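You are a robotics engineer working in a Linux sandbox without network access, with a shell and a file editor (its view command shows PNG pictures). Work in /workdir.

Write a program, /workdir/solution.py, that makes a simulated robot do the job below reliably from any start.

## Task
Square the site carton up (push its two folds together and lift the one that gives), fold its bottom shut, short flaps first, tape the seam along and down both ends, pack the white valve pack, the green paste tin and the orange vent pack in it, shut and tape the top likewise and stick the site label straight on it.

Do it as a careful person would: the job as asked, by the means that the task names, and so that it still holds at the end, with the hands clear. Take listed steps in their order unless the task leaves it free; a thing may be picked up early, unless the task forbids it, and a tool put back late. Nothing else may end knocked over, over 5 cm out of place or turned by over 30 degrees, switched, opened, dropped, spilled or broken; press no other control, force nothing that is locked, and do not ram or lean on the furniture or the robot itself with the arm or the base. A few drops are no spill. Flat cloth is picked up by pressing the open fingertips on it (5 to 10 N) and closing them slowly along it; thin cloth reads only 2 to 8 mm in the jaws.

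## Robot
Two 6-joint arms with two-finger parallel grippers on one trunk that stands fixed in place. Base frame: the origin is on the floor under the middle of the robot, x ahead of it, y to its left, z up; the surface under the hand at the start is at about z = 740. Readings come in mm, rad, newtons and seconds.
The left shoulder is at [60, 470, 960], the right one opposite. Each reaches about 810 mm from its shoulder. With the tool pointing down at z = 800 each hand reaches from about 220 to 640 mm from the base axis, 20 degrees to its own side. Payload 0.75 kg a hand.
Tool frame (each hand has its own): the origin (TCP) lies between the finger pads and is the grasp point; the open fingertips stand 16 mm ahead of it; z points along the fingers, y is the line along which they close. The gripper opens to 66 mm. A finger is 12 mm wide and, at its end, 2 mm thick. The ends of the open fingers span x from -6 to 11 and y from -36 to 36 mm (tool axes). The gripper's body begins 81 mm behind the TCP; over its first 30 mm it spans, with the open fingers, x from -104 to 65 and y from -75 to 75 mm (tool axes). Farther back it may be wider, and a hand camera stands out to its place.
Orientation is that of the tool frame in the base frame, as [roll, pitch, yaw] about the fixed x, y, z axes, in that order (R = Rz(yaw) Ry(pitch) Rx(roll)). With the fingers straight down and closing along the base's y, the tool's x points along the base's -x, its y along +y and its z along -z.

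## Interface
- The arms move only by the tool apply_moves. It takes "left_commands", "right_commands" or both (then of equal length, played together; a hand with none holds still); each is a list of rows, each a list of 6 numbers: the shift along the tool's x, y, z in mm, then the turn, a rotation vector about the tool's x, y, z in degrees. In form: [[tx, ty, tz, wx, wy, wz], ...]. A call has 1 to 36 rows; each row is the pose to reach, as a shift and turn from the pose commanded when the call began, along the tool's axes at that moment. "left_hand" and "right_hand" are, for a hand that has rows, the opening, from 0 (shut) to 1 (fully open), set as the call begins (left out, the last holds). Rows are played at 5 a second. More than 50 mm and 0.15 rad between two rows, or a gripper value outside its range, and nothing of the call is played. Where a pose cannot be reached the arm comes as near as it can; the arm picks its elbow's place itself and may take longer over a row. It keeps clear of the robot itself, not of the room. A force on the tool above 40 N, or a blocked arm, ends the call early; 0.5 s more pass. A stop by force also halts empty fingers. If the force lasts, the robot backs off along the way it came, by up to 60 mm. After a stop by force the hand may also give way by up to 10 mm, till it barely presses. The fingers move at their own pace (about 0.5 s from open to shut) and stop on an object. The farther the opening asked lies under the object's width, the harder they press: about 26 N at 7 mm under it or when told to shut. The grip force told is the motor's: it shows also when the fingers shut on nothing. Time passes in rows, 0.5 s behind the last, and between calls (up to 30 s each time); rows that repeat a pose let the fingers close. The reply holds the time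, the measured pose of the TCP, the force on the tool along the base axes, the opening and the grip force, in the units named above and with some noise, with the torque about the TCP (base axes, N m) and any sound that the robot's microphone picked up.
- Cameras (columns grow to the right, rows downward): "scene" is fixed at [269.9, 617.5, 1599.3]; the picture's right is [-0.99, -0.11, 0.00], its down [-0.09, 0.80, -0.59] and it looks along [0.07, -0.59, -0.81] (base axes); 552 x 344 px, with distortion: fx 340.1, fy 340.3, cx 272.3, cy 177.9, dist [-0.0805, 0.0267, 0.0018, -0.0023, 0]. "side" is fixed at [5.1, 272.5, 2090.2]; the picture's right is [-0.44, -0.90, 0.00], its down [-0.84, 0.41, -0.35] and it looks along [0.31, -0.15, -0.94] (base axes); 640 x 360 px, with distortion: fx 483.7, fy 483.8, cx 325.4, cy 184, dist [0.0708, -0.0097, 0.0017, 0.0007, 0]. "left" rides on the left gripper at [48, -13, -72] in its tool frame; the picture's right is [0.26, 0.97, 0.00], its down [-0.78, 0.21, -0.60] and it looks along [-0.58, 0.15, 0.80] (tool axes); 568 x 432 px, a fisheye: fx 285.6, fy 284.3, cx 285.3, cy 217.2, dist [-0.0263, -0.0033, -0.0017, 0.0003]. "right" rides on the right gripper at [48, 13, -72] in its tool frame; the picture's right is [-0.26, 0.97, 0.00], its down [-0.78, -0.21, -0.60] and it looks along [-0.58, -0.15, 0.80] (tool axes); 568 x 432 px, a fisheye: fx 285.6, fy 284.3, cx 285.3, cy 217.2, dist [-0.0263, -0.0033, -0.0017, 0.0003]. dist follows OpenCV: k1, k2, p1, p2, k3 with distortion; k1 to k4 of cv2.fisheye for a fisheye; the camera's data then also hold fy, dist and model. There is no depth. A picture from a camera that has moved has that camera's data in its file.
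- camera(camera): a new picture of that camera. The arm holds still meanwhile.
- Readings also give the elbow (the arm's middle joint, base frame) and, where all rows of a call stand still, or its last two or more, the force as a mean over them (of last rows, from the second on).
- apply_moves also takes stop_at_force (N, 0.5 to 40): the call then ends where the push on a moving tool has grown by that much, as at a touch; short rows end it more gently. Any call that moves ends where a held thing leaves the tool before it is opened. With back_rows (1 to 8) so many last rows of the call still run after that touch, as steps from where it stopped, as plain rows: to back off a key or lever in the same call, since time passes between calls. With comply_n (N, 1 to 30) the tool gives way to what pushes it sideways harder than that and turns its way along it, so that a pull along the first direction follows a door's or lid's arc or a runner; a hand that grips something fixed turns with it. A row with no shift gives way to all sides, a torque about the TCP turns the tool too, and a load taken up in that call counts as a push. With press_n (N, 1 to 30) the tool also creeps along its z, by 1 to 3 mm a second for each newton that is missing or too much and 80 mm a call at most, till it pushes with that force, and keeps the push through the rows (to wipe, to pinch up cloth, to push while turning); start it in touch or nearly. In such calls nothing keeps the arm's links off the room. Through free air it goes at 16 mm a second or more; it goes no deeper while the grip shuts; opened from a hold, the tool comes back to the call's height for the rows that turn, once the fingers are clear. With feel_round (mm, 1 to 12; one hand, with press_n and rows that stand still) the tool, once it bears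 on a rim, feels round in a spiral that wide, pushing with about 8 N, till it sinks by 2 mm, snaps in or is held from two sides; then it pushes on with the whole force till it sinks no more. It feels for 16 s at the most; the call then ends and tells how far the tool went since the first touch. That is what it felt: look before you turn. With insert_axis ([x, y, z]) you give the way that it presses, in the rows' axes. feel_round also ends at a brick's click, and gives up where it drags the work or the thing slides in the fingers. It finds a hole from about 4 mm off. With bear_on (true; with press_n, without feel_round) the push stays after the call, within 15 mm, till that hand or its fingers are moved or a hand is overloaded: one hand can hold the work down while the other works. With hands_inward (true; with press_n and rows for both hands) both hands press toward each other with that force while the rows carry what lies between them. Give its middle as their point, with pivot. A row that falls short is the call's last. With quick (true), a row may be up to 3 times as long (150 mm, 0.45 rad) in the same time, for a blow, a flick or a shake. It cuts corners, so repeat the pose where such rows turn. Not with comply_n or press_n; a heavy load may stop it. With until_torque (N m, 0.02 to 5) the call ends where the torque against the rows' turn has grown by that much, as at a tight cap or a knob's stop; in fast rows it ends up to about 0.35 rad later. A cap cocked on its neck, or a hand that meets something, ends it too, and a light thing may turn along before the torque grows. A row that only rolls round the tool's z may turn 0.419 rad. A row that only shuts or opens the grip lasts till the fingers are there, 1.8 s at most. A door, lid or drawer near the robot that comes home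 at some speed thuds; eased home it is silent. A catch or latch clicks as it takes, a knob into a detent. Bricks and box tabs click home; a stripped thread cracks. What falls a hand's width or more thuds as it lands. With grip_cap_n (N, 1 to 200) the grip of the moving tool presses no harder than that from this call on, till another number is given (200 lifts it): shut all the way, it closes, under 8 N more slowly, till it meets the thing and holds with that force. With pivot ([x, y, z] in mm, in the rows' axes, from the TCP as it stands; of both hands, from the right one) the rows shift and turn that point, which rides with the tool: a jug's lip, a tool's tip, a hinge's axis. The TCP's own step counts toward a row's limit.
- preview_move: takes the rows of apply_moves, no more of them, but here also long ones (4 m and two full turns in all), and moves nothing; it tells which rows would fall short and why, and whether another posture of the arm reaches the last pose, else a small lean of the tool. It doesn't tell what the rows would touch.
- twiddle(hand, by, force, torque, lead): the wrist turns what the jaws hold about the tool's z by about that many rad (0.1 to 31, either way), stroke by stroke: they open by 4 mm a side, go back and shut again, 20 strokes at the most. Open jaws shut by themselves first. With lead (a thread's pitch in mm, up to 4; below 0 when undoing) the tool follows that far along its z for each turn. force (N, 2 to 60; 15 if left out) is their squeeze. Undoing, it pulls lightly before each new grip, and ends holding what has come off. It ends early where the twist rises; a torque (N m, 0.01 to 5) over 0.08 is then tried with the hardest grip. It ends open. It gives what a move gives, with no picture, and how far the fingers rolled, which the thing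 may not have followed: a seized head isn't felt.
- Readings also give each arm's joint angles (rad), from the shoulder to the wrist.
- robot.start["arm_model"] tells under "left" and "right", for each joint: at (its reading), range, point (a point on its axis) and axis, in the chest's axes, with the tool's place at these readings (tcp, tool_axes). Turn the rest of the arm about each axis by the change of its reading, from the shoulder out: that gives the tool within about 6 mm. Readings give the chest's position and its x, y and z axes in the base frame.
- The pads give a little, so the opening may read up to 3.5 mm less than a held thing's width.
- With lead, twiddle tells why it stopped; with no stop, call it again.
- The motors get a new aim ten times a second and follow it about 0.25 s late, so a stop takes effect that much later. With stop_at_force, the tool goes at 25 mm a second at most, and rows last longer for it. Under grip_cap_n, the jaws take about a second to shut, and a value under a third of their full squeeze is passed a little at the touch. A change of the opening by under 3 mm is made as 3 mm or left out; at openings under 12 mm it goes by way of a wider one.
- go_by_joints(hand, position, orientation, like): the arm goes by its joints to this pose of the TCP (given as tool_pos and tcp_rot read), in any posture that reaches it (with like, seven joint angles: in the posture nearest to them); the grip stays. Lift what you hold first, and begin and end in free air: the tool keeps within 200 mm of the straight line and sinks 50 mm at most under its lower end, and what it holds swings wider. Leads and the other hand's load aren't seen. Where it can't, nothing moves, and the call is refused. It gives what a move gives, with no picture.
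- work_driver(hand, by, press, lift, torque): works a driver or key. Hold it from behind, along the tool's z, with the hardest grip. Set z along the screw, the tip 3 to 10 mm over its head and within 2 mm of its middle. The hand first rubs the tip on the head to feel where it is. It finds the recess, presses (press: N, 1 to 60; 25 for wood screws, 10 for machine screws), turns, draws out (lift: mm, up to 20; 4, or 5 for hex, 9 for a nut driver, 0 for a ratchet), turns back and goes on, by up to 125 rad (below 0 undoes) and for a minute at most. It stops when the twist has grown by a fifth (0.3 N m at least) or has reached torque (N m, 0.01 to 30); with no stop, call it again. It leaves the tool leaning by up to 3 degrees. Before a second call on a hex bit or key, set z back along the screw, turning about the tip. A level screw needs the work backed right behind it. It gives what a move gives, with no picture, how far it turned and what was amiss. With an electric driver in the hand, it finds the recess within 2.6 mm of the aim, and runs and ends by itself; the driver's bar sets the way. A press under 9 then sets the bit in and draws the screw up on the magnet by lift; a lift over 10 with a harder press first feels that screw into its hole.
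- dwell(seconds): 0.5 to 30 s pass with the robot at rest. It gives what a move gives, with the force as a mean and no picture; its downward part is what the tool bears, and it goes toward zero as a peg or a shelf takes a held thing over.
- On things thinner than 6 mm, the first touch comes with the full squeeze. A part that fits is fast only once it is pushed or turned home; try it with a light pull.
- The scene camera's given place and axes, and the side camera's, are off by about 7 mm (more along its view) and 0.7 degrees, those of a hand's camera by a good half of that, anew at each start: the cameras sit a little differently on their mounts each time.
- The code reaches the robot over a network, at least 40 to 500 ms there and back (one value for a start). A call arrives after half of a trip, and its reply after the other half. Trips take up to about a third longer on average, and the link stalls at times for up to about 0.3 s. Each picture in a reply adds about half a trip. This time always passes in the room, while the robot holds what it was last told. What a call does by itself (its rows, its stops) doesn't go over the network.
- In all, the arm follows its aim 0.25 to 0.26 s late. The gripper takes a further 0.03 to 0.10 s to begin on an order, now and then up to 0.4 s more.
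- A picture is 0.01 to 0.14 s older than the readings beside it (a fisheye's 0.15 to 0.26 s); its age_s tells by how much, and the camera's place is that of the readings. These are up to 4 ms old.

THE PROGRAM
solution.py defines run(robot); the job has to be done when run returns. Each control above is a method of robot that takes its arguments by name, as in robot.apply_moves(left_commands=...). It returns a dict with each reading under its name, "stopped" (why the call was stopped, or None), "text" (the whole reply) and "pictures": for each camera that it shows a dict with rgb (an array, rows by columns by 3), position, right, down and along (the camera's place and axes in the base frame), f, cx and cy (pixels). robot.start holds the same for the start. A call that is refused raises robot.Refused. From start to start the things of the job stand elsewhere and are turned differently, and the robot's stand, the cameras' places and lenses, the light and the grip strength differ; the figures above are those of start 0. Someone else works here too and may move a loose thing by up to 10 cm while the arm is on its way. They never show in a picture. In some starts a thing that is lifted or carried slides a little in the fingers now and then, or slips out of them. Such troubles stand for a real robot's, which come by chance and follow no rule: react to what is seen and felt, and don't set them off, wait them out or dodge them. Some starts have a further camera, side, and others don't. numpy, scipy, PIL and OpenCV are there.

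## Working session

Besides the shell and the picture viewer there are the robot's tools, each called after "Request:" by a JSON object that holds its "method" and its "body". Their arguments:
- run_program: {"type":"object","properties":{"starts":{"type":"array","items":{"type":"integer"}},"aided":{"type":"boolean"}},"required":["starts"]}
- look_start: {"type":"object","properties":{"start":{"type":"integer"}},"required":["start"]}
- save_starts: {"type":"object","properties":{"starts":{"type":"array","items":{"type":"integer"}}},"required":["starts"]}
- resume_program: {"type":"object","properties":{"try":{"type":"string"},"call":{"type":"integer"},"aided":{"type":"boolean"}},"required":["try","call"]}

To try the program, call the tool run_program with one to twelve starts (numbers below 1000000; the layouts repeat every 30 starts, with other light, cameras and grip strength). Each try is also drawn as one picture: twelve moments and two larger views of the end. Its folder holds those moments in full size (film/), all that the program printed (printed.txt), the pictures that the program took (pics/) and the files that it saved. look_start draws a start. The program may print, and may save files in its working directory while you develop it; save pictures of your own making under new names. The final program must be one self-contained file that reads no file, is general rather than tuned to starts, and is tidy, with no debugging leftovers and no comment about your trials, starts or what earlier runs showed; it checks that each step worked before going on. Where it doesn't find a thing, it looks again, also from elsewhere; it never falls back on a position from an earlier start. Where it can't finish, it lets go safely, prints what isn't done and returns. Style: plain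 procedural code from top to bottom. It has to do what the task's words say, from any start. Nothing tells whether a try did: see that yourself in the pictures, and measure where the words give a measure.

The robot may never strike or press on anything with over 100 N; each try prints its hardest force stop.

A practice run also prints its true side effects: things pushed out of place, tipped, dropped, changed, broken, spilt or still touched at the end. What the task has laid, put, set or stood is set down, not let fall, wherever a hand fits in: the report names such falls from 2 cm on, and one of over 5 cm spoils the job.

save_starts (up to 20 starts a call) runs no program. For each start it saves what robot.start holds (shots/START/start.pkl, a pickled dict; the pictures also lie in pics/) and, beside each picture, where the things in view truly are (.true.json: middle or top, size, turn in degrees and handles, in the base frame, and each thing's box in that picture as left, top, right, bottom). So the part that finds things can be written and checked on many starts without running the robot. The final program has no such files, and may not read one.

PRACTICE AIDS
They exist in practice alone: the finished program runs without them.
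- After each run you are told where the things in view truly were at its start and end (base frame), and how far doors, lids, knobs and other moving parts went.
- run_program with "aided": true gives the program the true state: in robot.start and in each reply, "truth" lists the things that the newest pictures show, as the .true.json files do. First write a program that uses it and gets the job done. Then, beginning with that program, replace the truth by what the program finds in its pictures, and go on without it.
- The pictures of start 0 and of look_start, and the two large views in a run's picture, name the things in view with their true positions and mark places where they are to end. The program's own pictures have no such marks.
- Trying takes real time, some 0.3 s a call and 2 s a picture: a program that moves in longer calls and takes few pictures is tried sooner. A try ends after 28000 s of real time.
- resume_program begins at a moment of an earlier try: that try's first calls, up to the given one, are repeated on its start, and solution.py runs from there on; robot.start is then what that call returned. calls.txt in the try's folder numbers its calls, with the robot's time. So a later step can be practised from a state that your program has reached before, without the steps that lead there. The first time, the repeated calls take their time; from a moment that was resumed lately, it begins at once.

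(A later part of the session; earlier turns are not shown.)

```bash
cd /workdir && cat src/h_look.py src/i_goods.py src/j_square.py dev.py
```

```text
# ---------------------------------------------------------------- looking again

def vantage(hand, target, away, bearing=0.0):
    """A tool pose from which a hand's camera sees a point past the fingers; the bearing counts from the arm's own."""
    radial = np.degrees(np.arctan2(*(target - SHOULDER[hand][:3, 3])[1::-1]))
    beside = arm_balls(other(hand), S["aim"][other(hand)])

    def stand(farther, aside, slope, roll):
        heading = radial + bearing + aside
        way = np.array([cosd(slope) * cosd(heading), cosd(slope) * sind(heading), -sind(slope)])
        rotation = axes(way, x=-Z) @ turn(roll * Z) @ turn(17 * Y)
        return pose(target - way * (away + farther) - rotation @ S["mount"][hand][:3, 3], rotation)

    rating, option = choose(lambda *o: margin(hand, [stand(*o)], beside=beside),
                            product((0, 60, 130), (0, 20, -20, 40, -40), (55, 45, 65, 35), (0, 50, -50)), 35)
    return stand(*option) if rating > 10 else None


def peer(hand, target, away=380.0, bearing=0.0):
    """A list with one picture of a point, or an empty one if the hand cannot get a sight of it."""
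    T = vantage(hand, np.asarray(target, float), away, bearing)
    if T is None:
        return []
    travel(hand, T, grip={hand: 66})
    return [look(hand)]


def see(name, hands=(L, R)):
    """Find a thing anew, near where it last was: first from close by, then from farther off and from other sides."""
    for away, bearing in ((300, 0), (420, 35), (480, -35)):
        target = at(S["at"][name], 30 * Z)
        views = [view for hand in hands for view in peer(hand, target, away + 100 * (name == "flat carton"), bearing)]
        if views and find(name, views, S["at"][name], 150 if away < 450 else 300):
            return S["at"][name]
    raise Trouble(f"the {name} was not found again")


def still_there(name, hand):
    """Whether a last look from close by shows a thing where it was seen; small differences are taken over."""
    T = S["at"][name]
    numbers, share, _ = fit(lambda p: shape(name, placed(*p)), [*T[:2, 3], yaw_of(T)],
                            [5, 5, 0.01 if name == "paste tin" else 3], [look(hand)], [name], 8, 8)
    if share < 0.35 or np.hypot(*(numbers[:2] - T[:2, 3])) > 12:
        return False
    note(name, placed(*numbers))
    return True


def note_carton(box):
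    S["carton"], S["room"]["carton"] = box, as_blocks(carton_parts(box))
    return box


def fit_carton(box, views, play_mm=15.0, flaps=(10, 10, 10, 10)):
    """Fit the carton to some pictures, where it may have moved by some mm and its upper flaps by some degrees."""
    K = box["K"]

    def varied(p):
        shear = box["shear"] + p[4]
        sink = 75 * (cosd(shear) - cosd(box["shear"])) * (K[2, 2] < 0.5)
        return carton(shifted(turned(K, K[:3, 3], p[3] * Z), p[:3] + sink * Z), box["upper"] + p[5:9], box["lower"] + p[9:], shear)

    loose = np.where(box["lower"] < 60, 6.0, 0.01)
    spread = [play_mm, play_mm, 1.0, play_mm / 2, 8.0 if loose.min() > 1 else 0.01, *np.maximum(flaps, 0.01), *loose]
    numbers, share, _ = fit(lambda p: carton_parts(varied(p)), np.zeros(13), spread, views, CARTON, play_mm)
    return varied(numbers), share


def sweep_for_carton(box, views):
    """Fits of the carton that start from the likeliest places around where it last was."""
    K, lies = box["K"], box["K"][2, 2] < 0.5
    size = (LENGTH, 2 * STILTS) if lies else (LENGTH, WIDTH)
    top = WIDTH if lies else K[2, 3] - BENCH + 50
    slices = [((*size, 1), "card", (0, 0, z), 4) for z in (5, top / 2, top)]
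    places = spot(slices, views, K[:3, 3], np.full(2, 170), list(yaw_of(K) + np.arange(-88, 89, 8)))
    return [fit_carton(dict(box, K=shifted(turned(K, K[:3, 3], (yaw - yaw_of(K)) * Z), np.r_[x, y, K[2, 3]] - K[:3, 3])), views, 30)
            for _, (x, y, yaw) in places]


def see_carton(box, moving=(L, R), play_mm=15.0, flaps=(10, 10, 10, 10)):
    """Look at the carton, which should be about as given. The hands that are not moving look from where they are."""
    note_carton(box)
    for bearing in (0, 30, -30):
        views = [view for hand in SIDE for view in (peer(hand, box["K"][:3, 3], 400, bearing * SIDE[hand])
                                                    if hand in moving else [look(hand)])]
        tries = [fit_carton(box, views, play_mm, flaps)]
        if tries[0][1] < 0.6 and len(moving) == 2:
            tries += sweep_for_carton(box, views)
        seen, share = max(tries, key=lambda t: t[1])
        if share > 0.45:
            return note_carton(seen)
    raise Trouble("the carton does not look as it should")


# ---------------------------------------------------------------- handling the goods and the gun

BENCH_LENGTH = 1300.0


def on_bench(balls, inset):
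    x, y = balls[:, 0], balls[:, 1]
    return x.min() > S["edge"] + inset and S["left edge"] - BENCH_LENGTH + inset < y.min() and y.max() < S["left edge"] - inset


def good_balls(name, T):
    return outline(shape(name, T)[:1], 20)


def rate_grip(hand, name, T, grip):
    """How well a hand takes a good that stands at T."""
    return margin(hand, [backed(T @ grip, 60), T @ grip, shifted(T @ grip, 30 * Z)], ("bench", name), 66) + 6


def take_good(hand, name, grip):
    """Pick a good up, where it has just been seen. Returns the tool's pose in its frame."""
    travel(hand, backed(S["at"][name] @ grip, 60), grip={hand: 66})
    if not still_there(name, hand):
        raise Trouble(f"the {name} is no longer where it was")
    T = S["at"][name] @ grip
    follow({hand: [backed(T, 25), T]}, 50)
    settle({hand: T})
    if abs(set_grip(hand, 0, 8, grip_cap_n=10) - size_of(name)[1] + 1) > 5:
        raise Trouble(f"the {name} was not caught squarely")
    taken = inv(S["at"][name]) @ tool(hand)
    taken = taken @ pose((inv(taken) @ grip)[1, 3] * Y)
    del S["room"][name]
    carry(hand, good_balls(name, inv(taken)), 1.0)
    S["in hand"] = (hand, name, taken)
    follow({hand: [shifted(T, 30 * Z)]}, 50)
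    return taken


def check_hold():
    hand, name, _ = S["in hand"]
    if opening(hand) < 12:
        raise Trouble(f"the {name} has slipped out of the fingers")


def release(width=66):
    """Open the hand that holds a thing, which is then where the hand has brought it."""
    hand, name, taken = S.pop("in hand")
    T = tool(hand) @ inv(taken)
    set_grip(hand, width, grip_cap_n=200)
    carry(hand)
    note(name, placed(*T[:2, 3], yaw_of(T)))


def set_down(place, width=66):
    """Put the thing in the hand on the bench, and draw the hand back."""
    hand, _, taken = S["in hand"]
    T = place @ taken
    travel(hand, shifted(T, 30 * Z), speed=130)
    check_hold()
    follow({hand: [shifted(T, 8 * Z)]}, 50)
    follow({hand: [shifted(T, -1 * Z)]}, 20, push={hand: -1.5 * Z})
    release(width)
    follow({hand: [backed(T, 25), backed(T, 70)]}, 80)


def move_good(name, suits):
    """Take a good to the nearest free place that suits. False if no hand can do so at present."""
    T, things = S["at"][name], room(("bench", "stand", name))
    grips = [(hand, good_grip(name, heading, lean)) for lean in (0, 20, 35, 50) for hand in (L, R) for heading in headings(name)]
    grips = [(rate_grip(hand, name, T, grip), hand, grip) for hand, grip in grips]
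    grips = [(hand, grip) for rating, hand, grip in grips if rating > min(15, max(g[0] for g in grips) - 1) and rating > 3]
    spots = sorted(product(np.arange(S["edge"] + 45, 620, 20), range(-120, 560, 20)), key=lambda p: np.hypot(*(p - T[:2, 3])))
    for (x, y), spin in product(spots, (0, 30, -30, 60, -60, 90, -90)):
        place = placed(x, y, yaw_of(T) + spin)
        balls = good_balls(name, place)
        if on_bench(balls, 20) and distance(balls, things) > 30 and suits(place):
            rating, option = choose(lambda hand, grip: rate_grip(hand, name, place, grip), grips, 15)
            if rating >= 15:
                take_good(option[0], name, option[1])
                set_down(place)
                return True
    return False


def make_room(zones):
    """Move the goods that stand within some blocks out of them."""
    def clear(name, T, by):
        return distance(good_balls(name, T), zones) > by

    while blocking := [name for name in GOODS if not clear(name, S["at"][name], 0)]:
        for name in blocking:
            see(name)
            if clear(name, S["at"][name], 0) or move_good(name, lambda T: clear(name, T, 15)):
                break
        else:
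            raise Trouble("the goods cannot be moved out of the carton's way")


def take_gun(hands=(R,)):
    see("tape gun", hands)
    S.setdefault("gun home", S["at"]["tape gun"])
    travel(R, shifted(S["at"]["tape gun"] @ GUN_GRIP, 70 * Z), grip={R: 54})
    if not still_there("tape gun", R):
        raise Trouble("the tape gun is no longer where it was")
    T = S["at"]["tape gun"] @ GUN_GRIP
    follow({R: [shifted(T, 35 * Z), T]}, 50)
    settle({R: T}, 1)
    if abs(set_grip(R, 0, 5, grip_cap_n=200) - 22) > 4:
        raise Trouble("the tape gun's handle was missed")
    del S["room"]["tape gun"]
    hold_gun(GUN_GRIP)
    follow({R: [shifted(T, 45 * Z)]}, 40)


def hold_gun(taken):
    S["in hand"] = (R, "tape gun", taken)
    carry(R, moved(inv(taken), GUN_BALLS), 4.0, at(inv(taken), [15, -5, 29]), at(inv(taken), ROLLER))


def see_held_gun(views):
    """Find how the gun lies in the jaws, which it turns in under its own weight."""
    check_hold()
    taken = S["in hand"][2]

    def varied(p):
        return shifted(turned(taken, taken[:3, 3], p[3:]), p[:3])

    numbers, share, _ = fit(lambda p: shape("tape gun", tool(R) @ inv(varied(p))), np.zeros(6), [5, 1.5, 3, 2, 6, 2.5],
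                            views, (), 20, 8)
    if share > 0.3:
        hold_gun(varied(numbers))
    return share > 0.3


def lay_gun(place):
    hand, _, taken = S["in hand"]
    travel(R, shifted(place @ taken, 60 * Z), speed=120)
    see_held_gun([look(R)])
    set_down(place, 54)


def gun_aside(needs):
    """Lay the gun, for the time being, at the nearest place that lets something else be rated well."""
    G = see("tape gun", (R,))
    things = room(("bench", "stand", "tape gun"))

    def rate(dx, dy):
        T = shifted(G, [dx, dy, 0])
        note("tape gun", T)
        balls = moved(T, GUN_BALLS)
        return worst((lambda: 99 if on_bench(balls[7:], 25) and on_bench(balls, -20) else -99, lambda: distance(balls, things) - 10,
                      lambda: margin(R, [shifted(T @ GUN_GRIP, z * Z) for z in (0, 70)], ("bench", "tape gun"), 54), needs))

    shifts = sorted(product(range(-90, 91, 30), range(-240, 1, 30)), key=lambda d: np.hypot(*d))
    _, (dx, dy) = choose(rate, shifts, 30)
    note("tape gun", G)
    if dx or dy:
        take_gun()
        lay_gun(shifted(G, [dx, dy, 0]))


# ---------------------------------------------------------------- squaring the carton and standing it up

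def lean_on(hand, T, push):
    """Bring a hand down on something from just above, and press."""
    follow({hand: [T]}, 30, push={hand: 0 * Z})
    bear({hand: push})


def drag_flat(places, alongs):
    """Lead the flat carton through some places under the open fingertips of one hand or both."""
    ways = {hand: plan_press(hand, places, options)[1] for hand, options in alongs.items()}
    for hand, way in ways.items():
        travel(hand, shifted(way[0], 110 * Z), grip={hand: 66})
    if not still_there("flat carton", R):
        raise Trouble("the flat carton is no longer where it was")
    press = {hand: -8 * Z for hand in ways}
    follow({hand: [shifted(way[0], 12 * Z)] for hand, way in ways.items()}, 90)
    follow({hand: way[:1] for hand, way in ways.items()}, 30, push={hand: 0 * Z for hand in ways})
    bear(press)
    follow({hand: way[1:] for hand, way in ways.items()}, 45, push=press)
    follow({hand: [shifted(way[-1], (way[-1] - tool(hand))[:3, 3] * [1, 1, 0])] for hand, way in ways.items()}, 30, push=press)
    for hand in ways:
        S["aim"][hand] = joints(hand)
    bear({hand: 0 * Z for hand in ways})
    follow({hand: [shifted(tool(hand), 50 * Z)] for hand in ways}, 70)
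    note("flat carton", places[-1])


def plan_squaring(F, K, skip):
    """The flat carton's way to a place where it can be squared: slid there, or slid, turned and slid again."""
    rating, (G,) = plan_flat(F, K, skip)
    plans = [(rating + 4, [G])]
    for by in np.array([-70, -80, -60]) - yaw_of(F) if rating < 12 else ():
        first, (P,) = plan_turn(F, by, skip)
        Q = turning(P, by)[-1]
        second, (G,) = plan_flat(Q, K, skip)
        plans.append((min(first + 5, second), [P, Q, G]))
    return max(plans, key=lambda plan: plan[0])[1]


def prepare_squaring():
    """Clear the goods and the gun out of the way, and bring the flat carton to where it has room."""
    _, (K,) = choose(lambda K: rate_work(K, MOVABLE), work_places(STILTS))
    S["work"] = K
    for attempt in range(7):
        F = see("flat carton")
        if rate_flat(F, K) > (12 if attempt < 4 else 4) and distance(np.vstack([good_balls(n, S["at"][n]) for n in GOODS]), [work_zone(K)]) > 0:
            return
        way = plan_squaring(F, K, (*MOVABLE, "tape gun"))
        swept = [between(a, b, t) for a, b in zip([F] + way, way) for t in (0.25, 0.5, 0.75, 1)]
        make_room([block(W, [410, 290, 400]) for W in swept] + [block(way[-1], [300, 280, 400], [-190, 0, 0]), work_zone(K)])
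        gun_aside(lambda: min(distance(np.vstack([flat_balls(W) for W in swept]), S["room"]["tape gun"]) + 20 * (attempt > 0),
                              margin(R, [fold_fork(front_wall(way[-1]), 0, 0, 12)], [n for n in S["room"] if n != "tape gun"], 24) + 10))
        F = see("flat carton") if np.abs(S["at"]["flat carton"] - F).max() > 1 else F
        if len(way) > 1 and np.hypot(*(way[0] - F)[:2, 3]) < 20:
            drag_flat([between(F, way[1], t) for t in np.linspace(0, 1, 5)], {L: (-120, -150), R: (100,)})
        elif np.hypot(*(way[0] - F)[:2, 3]) > 3:
            drag_flat([F, way[0]], {R: (0, 40, 80)})
    raise Trouble("the flat carton could not be brought to a place with room to square it")


def work_zone(K):
    return block(placed(K[0, 3] - 10, K[1, 3] + 15, 0), [420, 400, 400])


def square_up():
    """Push the two folds together, lift the one that gives and fold it over, so that it springs back square."""
    for low in (2.0, 4.0, 0.5, 3.0):
        B = front_wall(S["at"]["flat carton"])
        stop, (lean,) = plan_stop(B)[1], plan_fork(B)[1]
        travel(L, shifted(stop_finger(B, *stop, 14), 90 * Z), grip={L: 0})
        travel(R, shifted(fold_fork(B, 0, lean, 12), 90 * Z), grip={R: 24})
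        if not still_there("flat carton", R):
            raise Trouble("the flat carton is no longer where it was")
        B = front_wall(S["at"]["flat carton"])
        along = B[:3, 0]
        ready = {L: shifted(stop_finger(B, *stop, 12), 1.5 * Z), R: fold_fork(B, 0, lean, 10, low)}
        follow({hand: [shifted(T, 20 * Z), T] for hand, T in ready.items()}, 70)
        settle(ready, 1)

        def squeeze(newtons):
            return {L: newtons * along, R: -newtons * along}

        def span():
            return (at(tool(R), TIP) - at(tool(L), TIP)) @ along

        follow({L: [stop_finger(B, *stop)], R: [fold_fork(B, 0, lean, 0, low)]}, 15, push=squeeze(0))
        bear(squeeze(6))
        flat_span = span()
        follow({R: [shifted(fold_fork(B, 0, lean, -1, low), 30 * Z)]}, 25, push=squeeze(6))
        for newtons in (12, 18, 24):
            bear(squeeze(newtons))
            if flat_span - span() > 4:
                break
        else:
            bear(squeeze(5))
            follow({R: [fold_fork(B, 0, lean, 0, low)]}, 25, push=squeeze(5))
            bear(squeeze(0))
            follow({hand: [T, shifted(T, 60 * Z)] for hand, T in ready.items()}, 60)
            see("flat carton")
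            continue
        bear(squeeze(5))
        del S["at"]["flat carton"], S["room"]["flat carton"]
        note_carton(lying(B, 90))
        follow({R: [fold_fork(B, a, lean, 0, low) for a in np.linspace(15, 45, 5)]}, 40, push=squeeze(2))
        follow({R: [fold_fork(B, a, lean) for a in np.linspace(50, 80, 5)]}, 40, push={L: along, R: -2 * along - 2 * Z})
        bear({R: -5 * Z - along})
        follow({L: [stop_finger(B, *stop, 14), shifted(stop_finger(B, *stop, 40), 110 * Z)]}, 80)
        travel(L, PARKED, grip={L: 66})
        fold_over(B, lean, 80, 140)
        return
    raise Trouble("neither fold of the flat carton gave")


def fold_over(B, lean, start, top):
    """With the right fingers astride the top edge, fold the tube over to an angle and let it come back."""
    follow({R: [fold_fork(B, a, lean) for a in np.linspace(start, top, 8)[1:]]}, 40, push={R: -4 * Z})
    follow({R: [fold_fork(B, a, lean) for a in np.linspace(top, 90, 7)[1:]]}, 40, push={R: -3 * Z})
    follow({R: [backed(fold_fork(B, 90, lean), 80)]}, 50)


def stand_up():
    """Take the lying tube by its upper near flap and the wall behind that, and stand it with that end up."""
    box = see_carton(S["carton"], play_mm=20)
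    if abs(box["shear"]) > 12:
        raise Trouble("the carton is not square")
    rating, option = plan_raising(box, S["work"])
    entry, carrying, leaving = raising_way(box, S["work"], *option)
    carry_carton(box, entry, carrying, leaving)


def carry_carton(box, entry, carrying, leaving):
    travel(R, entry[0], grip={R: 36})
    settle({R: entry[0]})
    follow({R: entry[1:]}, 50)
    if not 1.2 < set_grip(R, 0, 4, grip_cap_n=200) < 7:
        raise Trouble("the carton's flap was missed")
    follow({R: carrying[:-1]}, 90)
    follow({R: carrying[-1:]}, 25, push={R: -1.5 * Z})
    set_grip(R, 30)
    note_carton(dict(box, K=carrying[-1] @ inv(entry[-1]) @ box["K"]))
    follow({R: leaving}, 70)


def place_carton(K, within=14.0):
    """See that the standing carton is at K, and take it there by a long flap if it is not."""
    for _ in range(3):
        box = see_carton(S["carton"])
        if np.hypot(*(box["K"] - K)[:2, 3]) < within and abs(wrap(yaw_of(box["K"]) - yaw_of(K))) < within / 2.5:
            return box
        carry_carton(box, *plan_shift(box, K)[1])
    raise Trouble("the carton could not be put in place")
"""development harness: loads src/*.py into one namespace, logs calls, saves checkpoints for resume"""
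import glob, pickle, os, json, sys, time
for _f in sorted(glob.glob('/workdir/src/*.py')):
    exec(compile(open(_f).read(), _f, 'exec'), globals())
np.set_printoptions(precision=1, suppress=True, linewidth=200)
class Counted:
    def __init__(s, robot, n=0): s.r = robot; s.n = n; s.start = robot.start; s.Refused = robot.Refused; s.truth = {}; s.note(robot.start); s.log=[]
    def note(s, r):
        for t in r.get('truth') or []: s.truth[t['name']] = dict(t, call=s.n)
    def __getattr__(s, k):
        f = getattr(s.r, k)
        def g(**kw):
            s.n += 1; r = f(**kw); s.note(r); s.fresh = r.get('truth')
            if r.get('stopped'): print('  [call', s.n, 'stopped:', r['stopped'][:100], ']')
            extra = [l for l in r.get('text', '').split('\n') if l and not l.startswith(('clock', 'left_', 'right_', 'chest', 'taken', 'left joints', 'right joints','stop'))]
            if extra: print('  [call', s.n, extra, ']')
            return r
        return g
def checkpoint(name, **more):
    r = S['robot']; d = {k: v for k, v in S.items() if k != 'robot'}; d.update(more)
    tr = os.path.basename(os.getcwd())
    pickle.dump((d, r.n, r.truth, tr), open(f'/workdir/state/{name}.pkl', 'wb'))
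    print('CHECKPOINT', name, 'try', tr, 'call', r.n)
def restore(robot, name):
    d, n, truth, tr = pickle.load(open(f'/workdir/state/{name}.pkl', 'rb'))
    S.update(shoulder=dict(SHOULDER),white={},room={},held={h:None for h in SIDE},point={h:16*Z for h in SIDE},push={h:np.zeros(3) for h in SIDE}); S.update(d); S['robot'] = Counted(robot, n); S['robot'].truth = {**truth, **S['robot'].truth}
def offline(name):
    d, n, truth, tr = pickle.load(open(f'/workdir/state/{name}.pkl', 'rb')); S.update(shoulder=dict(SHOULDER),white={},room={},held={h:None for h in SIDE},point={h:16*Z for h in SIDE}); S.update(d); return truth
def startno(): return int(os.getcwd().split('start')[-1].split('_')[0])
SHOTS = []
def snap(name, label=''):
    v = look(name); im = v['rgb'][:, :, ::-1].copy()
    if name in SIDE: im = cv2.rotate(im, cv2.ROTATE_180)
    cv2.putText(im, f"{S['robot'].n} {label}", (3, 14), 0, 0.5, (0, 255, 255), 1); SHOTS.append(im); return v
def sheet(cols=3, w=480, out='/workdir/view/a.png'):
    sys.path.insert(0, '/workdir/tools'); from mont import mont
    if SHOTS: mont(SHOTS, out, cols, w)
def tru(name): return S['robot'].truth[name]
def carton_truth():
    s = ''
    for t in S['robot'].fresh or []:
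        n = t['name']
        if n == 'site carton': s += f" C{t['centre']} y{t['yaw']} t{t['tilt']}"
        elif n.startswith('site carton') and 'now' in t: s += ' ' + ''.join(w[0] if w != 'back' else 'k' for w in n.split()[2:4]) + f"={t['now']:.0f}"
    return s
def show(h, label=''):
    print(label, h[0].upper(), tool(h)[:3, 3], 'F', force(h), 'w', opening(h), 'lag', (tool(h)[:3, 3] - forward(h, S['aim'][h])[:3, 3]))
def look_from(hand, target, way, dist, up=None):
    """tool pose whose camera looks at target along way"""
    best=None
    for roll in range(0,360,15):
        R=axes(way,x=turn(unit(way)*roll)@np.cross(way,[0.3,0.1,1.0]))
        T=pose(np.array(target)-unit(way)*dist,R)@inv(S['mount'][hand]); q=inverse(hand,T)
        if leeway(q)>5:
            sc=T[2,3]+0.5*at(T,[0,0,-200])[2]-20*abs(q-S['aim'][hand]).max()
            if best is None or sc>best[0]: best=(sc,q)
def gunpose():
    t=tru('blue tape gun'); return placed(*t['centre'][:2],t['yaw'],t['centre'][2])
def gun_true(cam='right'):
    """full pose of the gun from the truth (centre, handle, yaw, tilt), started from the expected one"""
    S['robot'].camera(camera=cam); t=tru('blue tape gun')
    if t['call']!=S['robot'].n: S['robot'].camera(camera='scene'); t=tru('blue tape gun')
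    R0=(tool('right')@inv(S['grasp']))[:3,:3]; c=np.array(t['centre']); h=np.array(t['handles'][0])-c
    def res(w):
        R=turn(w)@R0
        return np.r_[(R@[-93,-18,0]-h)/0.5,(np.degrees(np.arccos(np.clip(R[2,2],-1,1)))-t['tilt'])/0.4,wrap(yaw_of(R)-t['yaw'])*np.hypot(*R[:2,0])/0.4,w/50]
    return pose(c,turn(least_squares(res,np.zeros(3)).x)@R0)
def slip(label=''):
    G=gun_true(); E=tool('right')@inv(S['grasp']); D=inv(E)@G
    print(label,'slip: at grip',at(D,S['grasp'][:3,3])-S['grasp'][:3,3],'rot(gun axes)',angles(D[:3,:3]),'roller',at(G,[141,-50,0]),'w',opening('right'),'F',force('right'),'ff',S['reply']['right_finger_force']); return G
def grasp(s,sign=1,x=-62,z=-2):
    return pose([x,-18,z],axes([sind(s),0,-cosd(s)],x=sign*np.array([cosd(s),0,sind(s)])))
def gun_at(pt,fwd,p):
    xg=fwd*cosd(p)-Z*sind(p); yg=fwd*sind(p)+Z*cosd(p); R=np.column_stack([xg,yg,np.cross(xg,yg)])
    return pose(pt-R@[141,-50,0],R)

def true_room(truth,edge=265):
    furnish(edge)
    for n,k in (('white valve pack','valve'),('green paste tin','tin'),('orange vent pack','vent'),('label feeder','feeder'),('site label','label'),('blue tape gun','gun')):
        t=truth[n]; S['room'][k]=[block(placed(*t['centre'][:2],t['yaw'],t['centre'][2]),t['size'])]
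    S['room']['leaflet']=[block(placed(720,-150,-90,872),[420,193,265])]
def carton_pose():
    """K from the truth: x along length, z toward the BOTTOM flaps; flap angles in hinge() order"""
    T=S['robot'].truth; n=S['robot'].n; pts=[]; loc=[]
    for side,w in ((0,'right'),(1,'back'),(2,'left'),(3,'front')):
        for end,e in ((1,'bottom'),(-1,'top')):
            t=T.get(f'site carton {w} {e} flap')
            if t and t['call']>=n-3:
                H=hinge(np.eye(4),side,end); pts+=[t['pivot'],t['centre']]; loc+=[H[:3,3],at(flap(np.eye(4),side,t['now'],end),[0,0,38])]
    pts,loc=np.array(pts,float),np.array(loc)
    R=Rotation.align_vectors(pts-pts.mean(0),loc-loc.mean(0))[0].as_matrix(); K=pose(pts.mean(0)-R@loc.mean(0),R)
    fl=lambda e:[T.get(f'site carton {w} {e} flap',{}).get('now',0) for w in ('right','back','left','front')]
    return K,fl('bottom'),fl('top'),np.abs(at(K,loc)-pts).max()
def state(label='',cams=('side','scene')):
    for c in cams: S['robot'].camera(camera=c)
    K,b,t,e=carton_pose(); T=S['robot'].truth
    print(label,'K',K[:3,3],'yaw %.1f tilt %.1f'%(yaw_of(K),np.degrees(np.arccos(K[2,2]))),'bot',np.array(b),'top',np.array(t),'wall',max((T[k] for k in('site carton left wall','site carton right wall') if k in T),key=lambda t:t['call'])['now'],'err %.0f'%e,[t['name'] for t in S['robot'].fresh if 'tape' in t['name'] and 'gun' not in t['name']] or '')
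    return K,b,t
def why(hand,poses,skip=(),width=None):
    out=[]
    for T in poses:
        q=inverse(hand,T)
        if q is None: out.append('far'); continue
        b=arm_balls(hand,q,width); d={n:distance(b,bl) for n,bl in S['room'].items() if n not in skip}
        j=np.argmin(np.minimum(q-LOW,HIGH-q)); d[f'ease(q{j+1},q3={np.degrees(q[2]):.0f},q5={np.degrees(q[4]):.0f})']=3*ease(q); n=min(d,key=d.get); out.append(f'{n}:{d[n]:.0f}')
    return ' '.join(out)
def off(name):
    import types
    d,n,truth,tr=pickle.load(open(f'/workdir/state/{name}.pkl','rb')); offline(name); S['robot']=types.SimpleNamespace(truth=truth,n=n); return truth

def survey_views(n):
    T=offline(f'cal{n}'); V=pickle.load(open(f'/workdir/data/views{n}.pkl','rb')); S['white']={}
    for v in V:
        if 'arms' not in v: v['arms']=np.vstack([arm_balls(h,v['read']+S['offset'][h] if v['name']==h else PARKED,66) for h in SIDE])
    balance(V); return T,V
def draw(view,parts,zoom=1,others=[]):
    im=view['rgb'][:,:,::-1].copy(); im[uncovered(view)==0]//=2; im[uncovered(view)==0,0]+=50; im=cv2.resize(im,None,fx=zoom,fy=zoom,interpolation=cv2.INTER_CUBIC)
    r=rim_profiles(parts,view,others,3,6.)
    if r:
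        for p,f in zip(r['pixels'],r['free']): cv2.circle(im,tuple(int(x) for x in (p+.5)*zoom),1,(0,255,0) if f else (255,0,255),-1)
    return im
```

```bash
cd /workdir && ls runs | tr '\n' ' ' && ls runs/038_start4 && cat plan2.py plan6.py plan7.py plan8.py plan9.py plan10.py
```

```text
003_start0 004_start0 005_start25 005_start4 006_start25 006_start4 007_start4 008_start4 009_start4 010_start4 011_start4 012_start4 013_start4 014_start4 015_start4 016_start4 017_start4 018_start4 019_start4 020_start4 021_start4 022_start4 023_start4 024_start4 025_start4 026_start4 027_start4 028_start4 029_start4 030_start4 031_start4 032_start4 033_start4 034_start4 035_start4 036_start4 037_start4 038_start4 039_start4 040_start4 041_start4 042_start4 043_start4 044_start4 045_start4 046_start4 047_start4 048_start4 049_start0 049_start1 049_start13 049_start16 049_start2 049_start21 049_start6 049_start8 050_start4 051_start4 052_start4 053_start4 054_start10 054_start11 054_start12 054_start14 054_start15 054_start17 054_start18 054_start3 054_start5 054_start7 054_start9 055_start19 055_start20 055_start22 055_start23 055_start24 055_start25 055_start26 055_start27 055_start28 055_start29 pack048.py calls.txt
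film
film.png
pics
printed.txt
solution.py
from dev import *
def finger_on(K,side,a,tilt,r,w,lean,sg,u=0):
    """tool pose whose outer finger's tip lies on the flap's outer face; tilt = lean of the hand's body inward"""
    H=hinge(K,side); R=turn(-tilt*X)@axes([sind(lean),0,-cosd(lean)],y=sg*Y)
    p=at(inv(H)@flap(K,side,a),[u,-BOARD/2,r])
    return H@tip_at(p+R[:,1]*sg*w/2,R)
def score(hand,K,side,steps,lean,sg,u,folds):
    m=999
    for a,tilt,r,w in steps:
        f=list(folds); f[side]=a; bl=carton_blocks(K,f); del bl[side*3+1]; S['room']['carton']=bl
        m=min(m,margin(hand,[finger_on(K,side,a,tilt,r,w,lean,sg,u)],width=w))
    return m
if __name__=='__main__':
    true_room(off('up4')); K,b,t,e=carton_pose()
    for side,folds in((2,[0,0,0,0]),(0,[0,0,90,0]),(0,[0,0,0,0]),(2,[90,0,0,0])):
      for top in (45,55,65):
        steps=[(0,0,54,3.5),(top/2,top/2,54,3.5),(top,top,54,3.5),(top+5,top-20,54,20),(90,0,54,34),(135,0,46,34)]
        res=sorted(((round(score('right',K,side,steps,lean,sg,u,folds)),lean,sg,u) for lean in(-30,-15,0,15,30) for sg in(1,-1) for u in(-40,-20,0,20,40)),reverse=True)
        print(side,folds,top,res[:4])
from plan5 import *
def end_pinch(K,side,a,theta,sg,depth=30,r=55,back=0):
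    """pinch on a long flap from beyond its -x end"""
    H=flap(K,side,a); s=np.sign(H[:3,0]@K[:3,0])
    return backed(H@tip_at([s*(-108+depth),0,r],axes([s*cosd(theta),0,-sind(theta)],y=sg*Y)),back)
def wedge(K,h,ky=-3,lean=3,sg=1):
    return K@tip_at([0,ky,47+h],axes([0,sind(lean),-cosd(lean)],x=-Y))
if __name__=='__main__':
    true_room(off('sh4')); K,b,t,e=carton_pose(); bl=carton_blocks(K,[90,0,90,0]); S['room']['carton']=[bl[4],bl[10]]
    for ky in(-3,5,12):
      for lean in(0,5,10): print(ky,lean,why('right',[wedge(K,h,ky,lean) for h in(40,0,-25)],width=66))
    for theta in(0,15,30):
        for sg in(1,-1):
            W=[end_pinch(K,1,0,theta,sg,back=50)]+[end_pinch(K,1,a,theta,sg) for a in(0,35,70)]
            print(theta,sg,why('left',W,['carton'],30),[round(apart(arm_balls('left',inverse('left',w),4),arm_balls('right',inverse('right',wedge(K,-25)),66))) for w in W[1:3]],W[1][2,0].round(1))
from plan6 import *
GUN=np.vstack([lattice(np.linspace(-142,-30,7),[-18],[0],12),lattice([141],[-50],[-14,0,14],12.5),lattice([100,120],[-30],[-16,0,16],12),
   np.array([[31+40*cosd(a),7.5+40*sind(a),z,15] for a in range(0,360,30) for z in(-14,14)])])
def seam_pose(K,s,p,lift=0,ky=0):
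    """gun pose with the roller at arc position s: 0 = far top edge, <0 down the far wall, >LENGTH down the near wall; edges have 20 mm of s each"""
    r=12.5+lift; h=HEIGHT/2; e=LENGTH/2
    if s<=-20: c=[e+r,h+s+20]
    elif s<0: c=[e+r*cosd((s+20)*4.5),h+r*sind((s+20)*4.5)]
    elif s<=LENGTH: c=[e-s,h+r]
    elif s<LENGTH+20: c=[-e-r*sind((s-LENGTH)*4.5),h+r*cosd((s-LENGTH)*4.5)]
    else: c=[-e-r,h-(s-LENGTH-20)]
    return gun_at(at(K,[c[0],ky,c[1]]),K[:3,0],p)
if __name__=='__main__':
    true_room(off('lg4')); K,b,t,e=carton_pose(); g=grasp(45,x=-58,z=-6); S['held']['right']=moved(inv(g),GUN); S['room']['carton']=carton_blocks(K,b,t)
    Lb=arm_balls('left',joints('left'))
    for s,p in((-75,88),(-75,80),(-75,70),(-75,60),(-20,80),(-20,60),(0,60),(0,45),(60,60),(60,45),(100,60),(120,60),(227,45),(247,45),(300,45),(300,65)):
        T=seam_pose(K,s,p)@g; q=inverse('right',T)
        print(s,p,why('right',[T],['carton','gun'],22),'carton %.0f'%distance(moved(seam_pose(K,s,p),GUN[10:]),S['room']['carton']),'L %.0f'%apart(Lb,arm_balls('right',q,22)) if q is not None else '')
def flexed(K,s,p,F,g,lift=0,ky=0,dx=0):
    """tool pose for the roller at s bearing with force F (on the carton), allowing for the give of the jaws"""
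    G=shifted(seam_pose(K,s,p,lift,ky),dx*K[:3,0]); T=G@g; r=at(G,[141,-50,0])
    M=np.cross(r-T[:3,3],F)@G[:3,2]/1000; a=np.sign(M)*np.interp(abs(M),[0,.54,.86,1.12,1.4],[0,.4,2,5,8])
    return turned(T,T[:3,3],a*G[:3,2])
from plan7 import *
from plan1 import plan_up
import itertools
def on_end(K,end,line,tilt,sg,lift=0):
    """open fingertips on an end wall; line = angle of the finger line from K_y; tilt = lean about that line"""
    d=sg*np.array([0,cosd(line),sind(line)]); u=np.array([0,sind(line),-cosd(line)])
    R=axes(-end*X*cosd(tilt)+u*sind(tilt),y=d)
    return K@tip_at([end*(LENGTH/2+lift+4*abs(sind(tilt))),0,0],R)
def lying(x,y,yaw): return placed(x,y,yaw,BENCH+WIDTH/2)@pose(0*Z,turn(-90*X))
def tip_way(K0,K1):
    return [shifted(between(K0,K1,t),h*Z) for t,h in((0,0),(0,25),(.25,55),(.5,50),(.75,45),(1,20),(1,0))]
def plan_hand(hand,Ks,end):
    res=[]
    for line,tilt,sg in itertools.product((15,30,45,60),(30,40,48),(1,-1)):
        P=[on_end(K,end,line,tilt,sg) for K in Ks]
        P=[on_end(Ks[0],end,line,tilt,sg,30)]+P+[on_end(Ks[-1],end,line,tilt,sg,30)]
        res.append((min(margin(hand,P,['carton'],56),3*margin(hand,[shifted(P[1],-end*0*X)@pose(-25*Z)],[],56)),line,tilt,sg,P))
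    return max(res,key=lambda r:r[0])
def on_edge(K,end,tilt,sg,w=44,lift=0,kz=0,skew=0):
    """open fingers astride an upright edge: end=1 far-front, -1 near-back; skew turns the tool toward the long wall's normal"""
    a=45+skew; n=end*np.array([-cosd(a),sind(a),0]); R=axes(n*cosd(tilt)-Z*sind(tilt),y=sg*np.cross(Z,n))
    mid=end*np.array([LENGTH/2-w*sind(a)/2,-WIDTH/2+w*cosd(a)/2,0])
    return K@tip_at(mid+kz*Z-n*(lift+4*abs(sind(tilt))),R)
DIAG=unit([LENGTH,-WIDTH,0])
def flip_way(K,way,dyaw=0,kz=-20,to=(0,0)):
    c=at(K,kz*Z); up=turned(shifted(K,(965-c[2])*Z),c,dyaw*Z); mid=at(up,kz*Z)
    rolls=[turned(up,mid,way*a*up[:3,:3]@DIAG) for a in(0,45,90,135,180)]
    K1=rolls[-1].copy(); K1[2,3]=BENCH+HEIGHT/2; K1[:2,3]+=to
    return [K,shifted(K,40*Z)]+rolls+[shifted(K1,45*Z),K1]
LEAN=np.array([1,1,.7,.35,0,-.35,-.7,-1,-1])
def flip_hand(hand,Ks,kz=-20):
    end=SIDE[hand]; res=[]
    for tilt,sg,skew in itertools.product((20,35),(1,-1),(0,-12,12)):
        P=[on_edge(K,end,tilt*s,sg,44,5,kz,skew) for K,s in zip(Ks,LEAN)]
        P=[backed(P[0],50)]+P+[backed(P[-1],50)]
        res.append((margin(hand,P,['carton'],44)-abs(skew)/2,tilt,sg,skew,P))
    return max(res,key=lambda r:r[0])
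def plan_shift(K,K1,hand='right'):
    res=[]; way=[shifted(between(K,K1,t),h*Z) for t,h in((0,0),(0,15),(.5,15),(1,15),(1,0))]
    for side,a,sg in itertools.product((1,3),(-15,0,15),(1,-1)):
        P=hinge(K,side)@tip_at([0,0,FLAP-(87 if a==0 else 82)],axes([sind(a),0,-cosd(a)],y=sg*Y))
        P=[backed(P,110)]+[W@inv(K)@P for W in way]; P+=[backed(P[-1],110)]
        res.append((margin(hand,P,['carton'],36)-abs(a),side,a,sg,P))
    return max(res,key=lambda r:r[0])
from plan8 import *
def in_box(K,kx,ky,z,lean):
    R=axes([0,sind(lean),-cosd(lean)],x=-Y)
    return placed(K[0,3],K[1,3],yaw_of(K),0)@pose([kx,ky,z],R)
if __name__=='__main__':
    T=off('fm4'); true_room(T); K=placed(407,-130,-40,BENCH+HEIGHT/2); bl=carton_blocks(K,[0,0,0,0],[90]*4); bl=[b for i,b in enumerate(bl) if i%3<2]
    for n in ('white valve pack','green paste tin','orange vent pack','site label','label feeder'): print(T[n])
    for z in (772,780,790,810,830,850,870,900):
        out=[]
        for lean in (10,15,20,25,30,35,40):
            r=max((round(distance(moved(in_box(K,0,ky,z,lean),grip_balls(50)),bl)),ky) for ky in range(-40,60,3)); out.append(r)
        print(z,out)
GOODS={'valve':(95,48,38),'tin':(53,53,36),'vent':(60,42,32)}
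NAMES={'valve':'white valve pack','tin':'green paste tin','vent':'orange vent pack'}
def tpose(n):
    t=tru(NAMES[n]); return placed(*t['centre'][:2],t['yaw'],t['centre'][2])
def pack_grip(n,az=0):
    l,w,h=GOODS[n]; off={'valve':17,'tin':-3,'vent':3}[n]
    return pose(0*Z,turn(az*Z))@tip_at([off+7,0,h/2-15],axes([sind(25),0,-cosd(25)],x=-X))

def stowed(K,n,x,y,dz,tilt=0):
    l,w,h=GOODS[n]; F=placed(K[0,3],K[1,3],yaw_of(K),0)
    return F@pose([x+99*sind(tilt),y,748+dz+w/2*abs(sind(tilt))+h/2*cosd(tilt)],turn(-tilt*Y)@turn(90*Z))
from dev import *
def label_grip(tilt,sg,depth=14):
    """in the label frame (x toward its far end, z up)"""
    return tip_at([-57+depth,0,0],axes([cosd(tilt),0,-sind(tilt)],y=sg*Z))
if __name__=='__main__':
    T=off('tt4'); true_room(T,240); K,b,t,e=carton_pose(); print(K[:3,3],yaw_of(K),b,t); S['room']['carton']=carton_blocks(K,b,t)
    Lb=placed(530,150,0,815)
    for tilt in (5,15,25):
        for sg in(1,-1):
            g=label_grip(tilt,sg); W=K@pose([0,33,HEIGHT/2+4])@label_grip(25,sg)
            print(tilt,sg,why('left',[backed(Lb@g,40),Lb@g],['label'],20),'|',why('left',[W],[],0),np.degrees(inverse('left',Lb@g)).round())
```

```bash
cd /workdir && ls tools old old/*; cat exp.py solution.py; ls state | tr '\n' ' '
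```

```text
old/aim_fixed.py
old/dev_ctx6.py

old:
aim_fixed.py
dev_ctx6.py
src_ctx6

old/src_ctx6:
a_core.py
b_room.py
c_carton.py
d_sight.py
e_things.py

tools:
__pycache__
ba.py
calx.py
design.py
dims.py
findall.py
fitm.py
layouts.py
mont.py
recal.py
summ.py
from plan7 import *
true_room(off('tq4')); K,b,t,e=carton_pose(); g=S['grasp']; S['held']['right']=moved(inv(g),GUN); S['room']['carton']=carton_blocks(K,b,t)
Rb=np.vstack([arm_balls('right',inverse('right',seam_pose(K,s,p)@g),22) for s,p in((100,60),(160,52),(227,45),(300,45),(300,70))])
res=[]
for kx in(-20,10,40):
  for tl in(40,50,60):
    for az in(-60,-75,-90):
        T=K@tip_at([kx,58,HEIGHT/2+3],axes([sind(tl)*cosd(az),sind(tl)*sind(az),-cosd(tl)],x=Z)); q=inverse('left',T)
        if q is not None: res.append((round(min(margin('left',[T],['carton'],30),apart(Rb,arm_balls('left',q,30)))),kx,tl,az))
print(sorted(res,reverse=True)[:8])
import sys; sys.path.insert(0,'/workdir')
from dev import *
def run(robot):
    robot=Counted(robot); begin(robot); n=startno()
    views=survey(); views+=[look(c) for c in robot.start['pictures'] if c not in SIDE]
    checkpoint(f'cal{n}'); pickle.dump(views,open(f'/workdir/data/views{n}.pkl','wb')); print(S['fit'][:3])
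cal0.pkl cal1.pkl cal10.pkl cal11.pkl cal12.pkl cal13.pkl cal14.pkl cal15.pkl cal16.pkl cal17.pkl cal18.pkl cal19.pkl cal2.pkl cal20.pkl cal21.pkl cal22.pkl cal23.pkl cal24.pkl cal25.pkl cal26.pkl cal27.pkl cal28.pkl cal29.pkl cal3.pkl cal4.pkl cal4_old.pkl cal5.pkl cal6.pkl cal7.pkl cal8.pkl cal9.pkl fl4.pkl fm4.pkl gripviews.pkl gun4.pkl gunviews.pkl lb4.pkl lc4.pkl ld4.pkl lg4.pkl ly4.pkl ov4.pkl pk4.pkl pl4.pkl pm4.pkl sh4.pkl sh4b.pkl sq4.pkl sz4.pkl tp4.pkl tq4.pkl tr4.pkl ts4.pkl tt4.pkl up4.pkl views4.pkl vz4.pkl 
```

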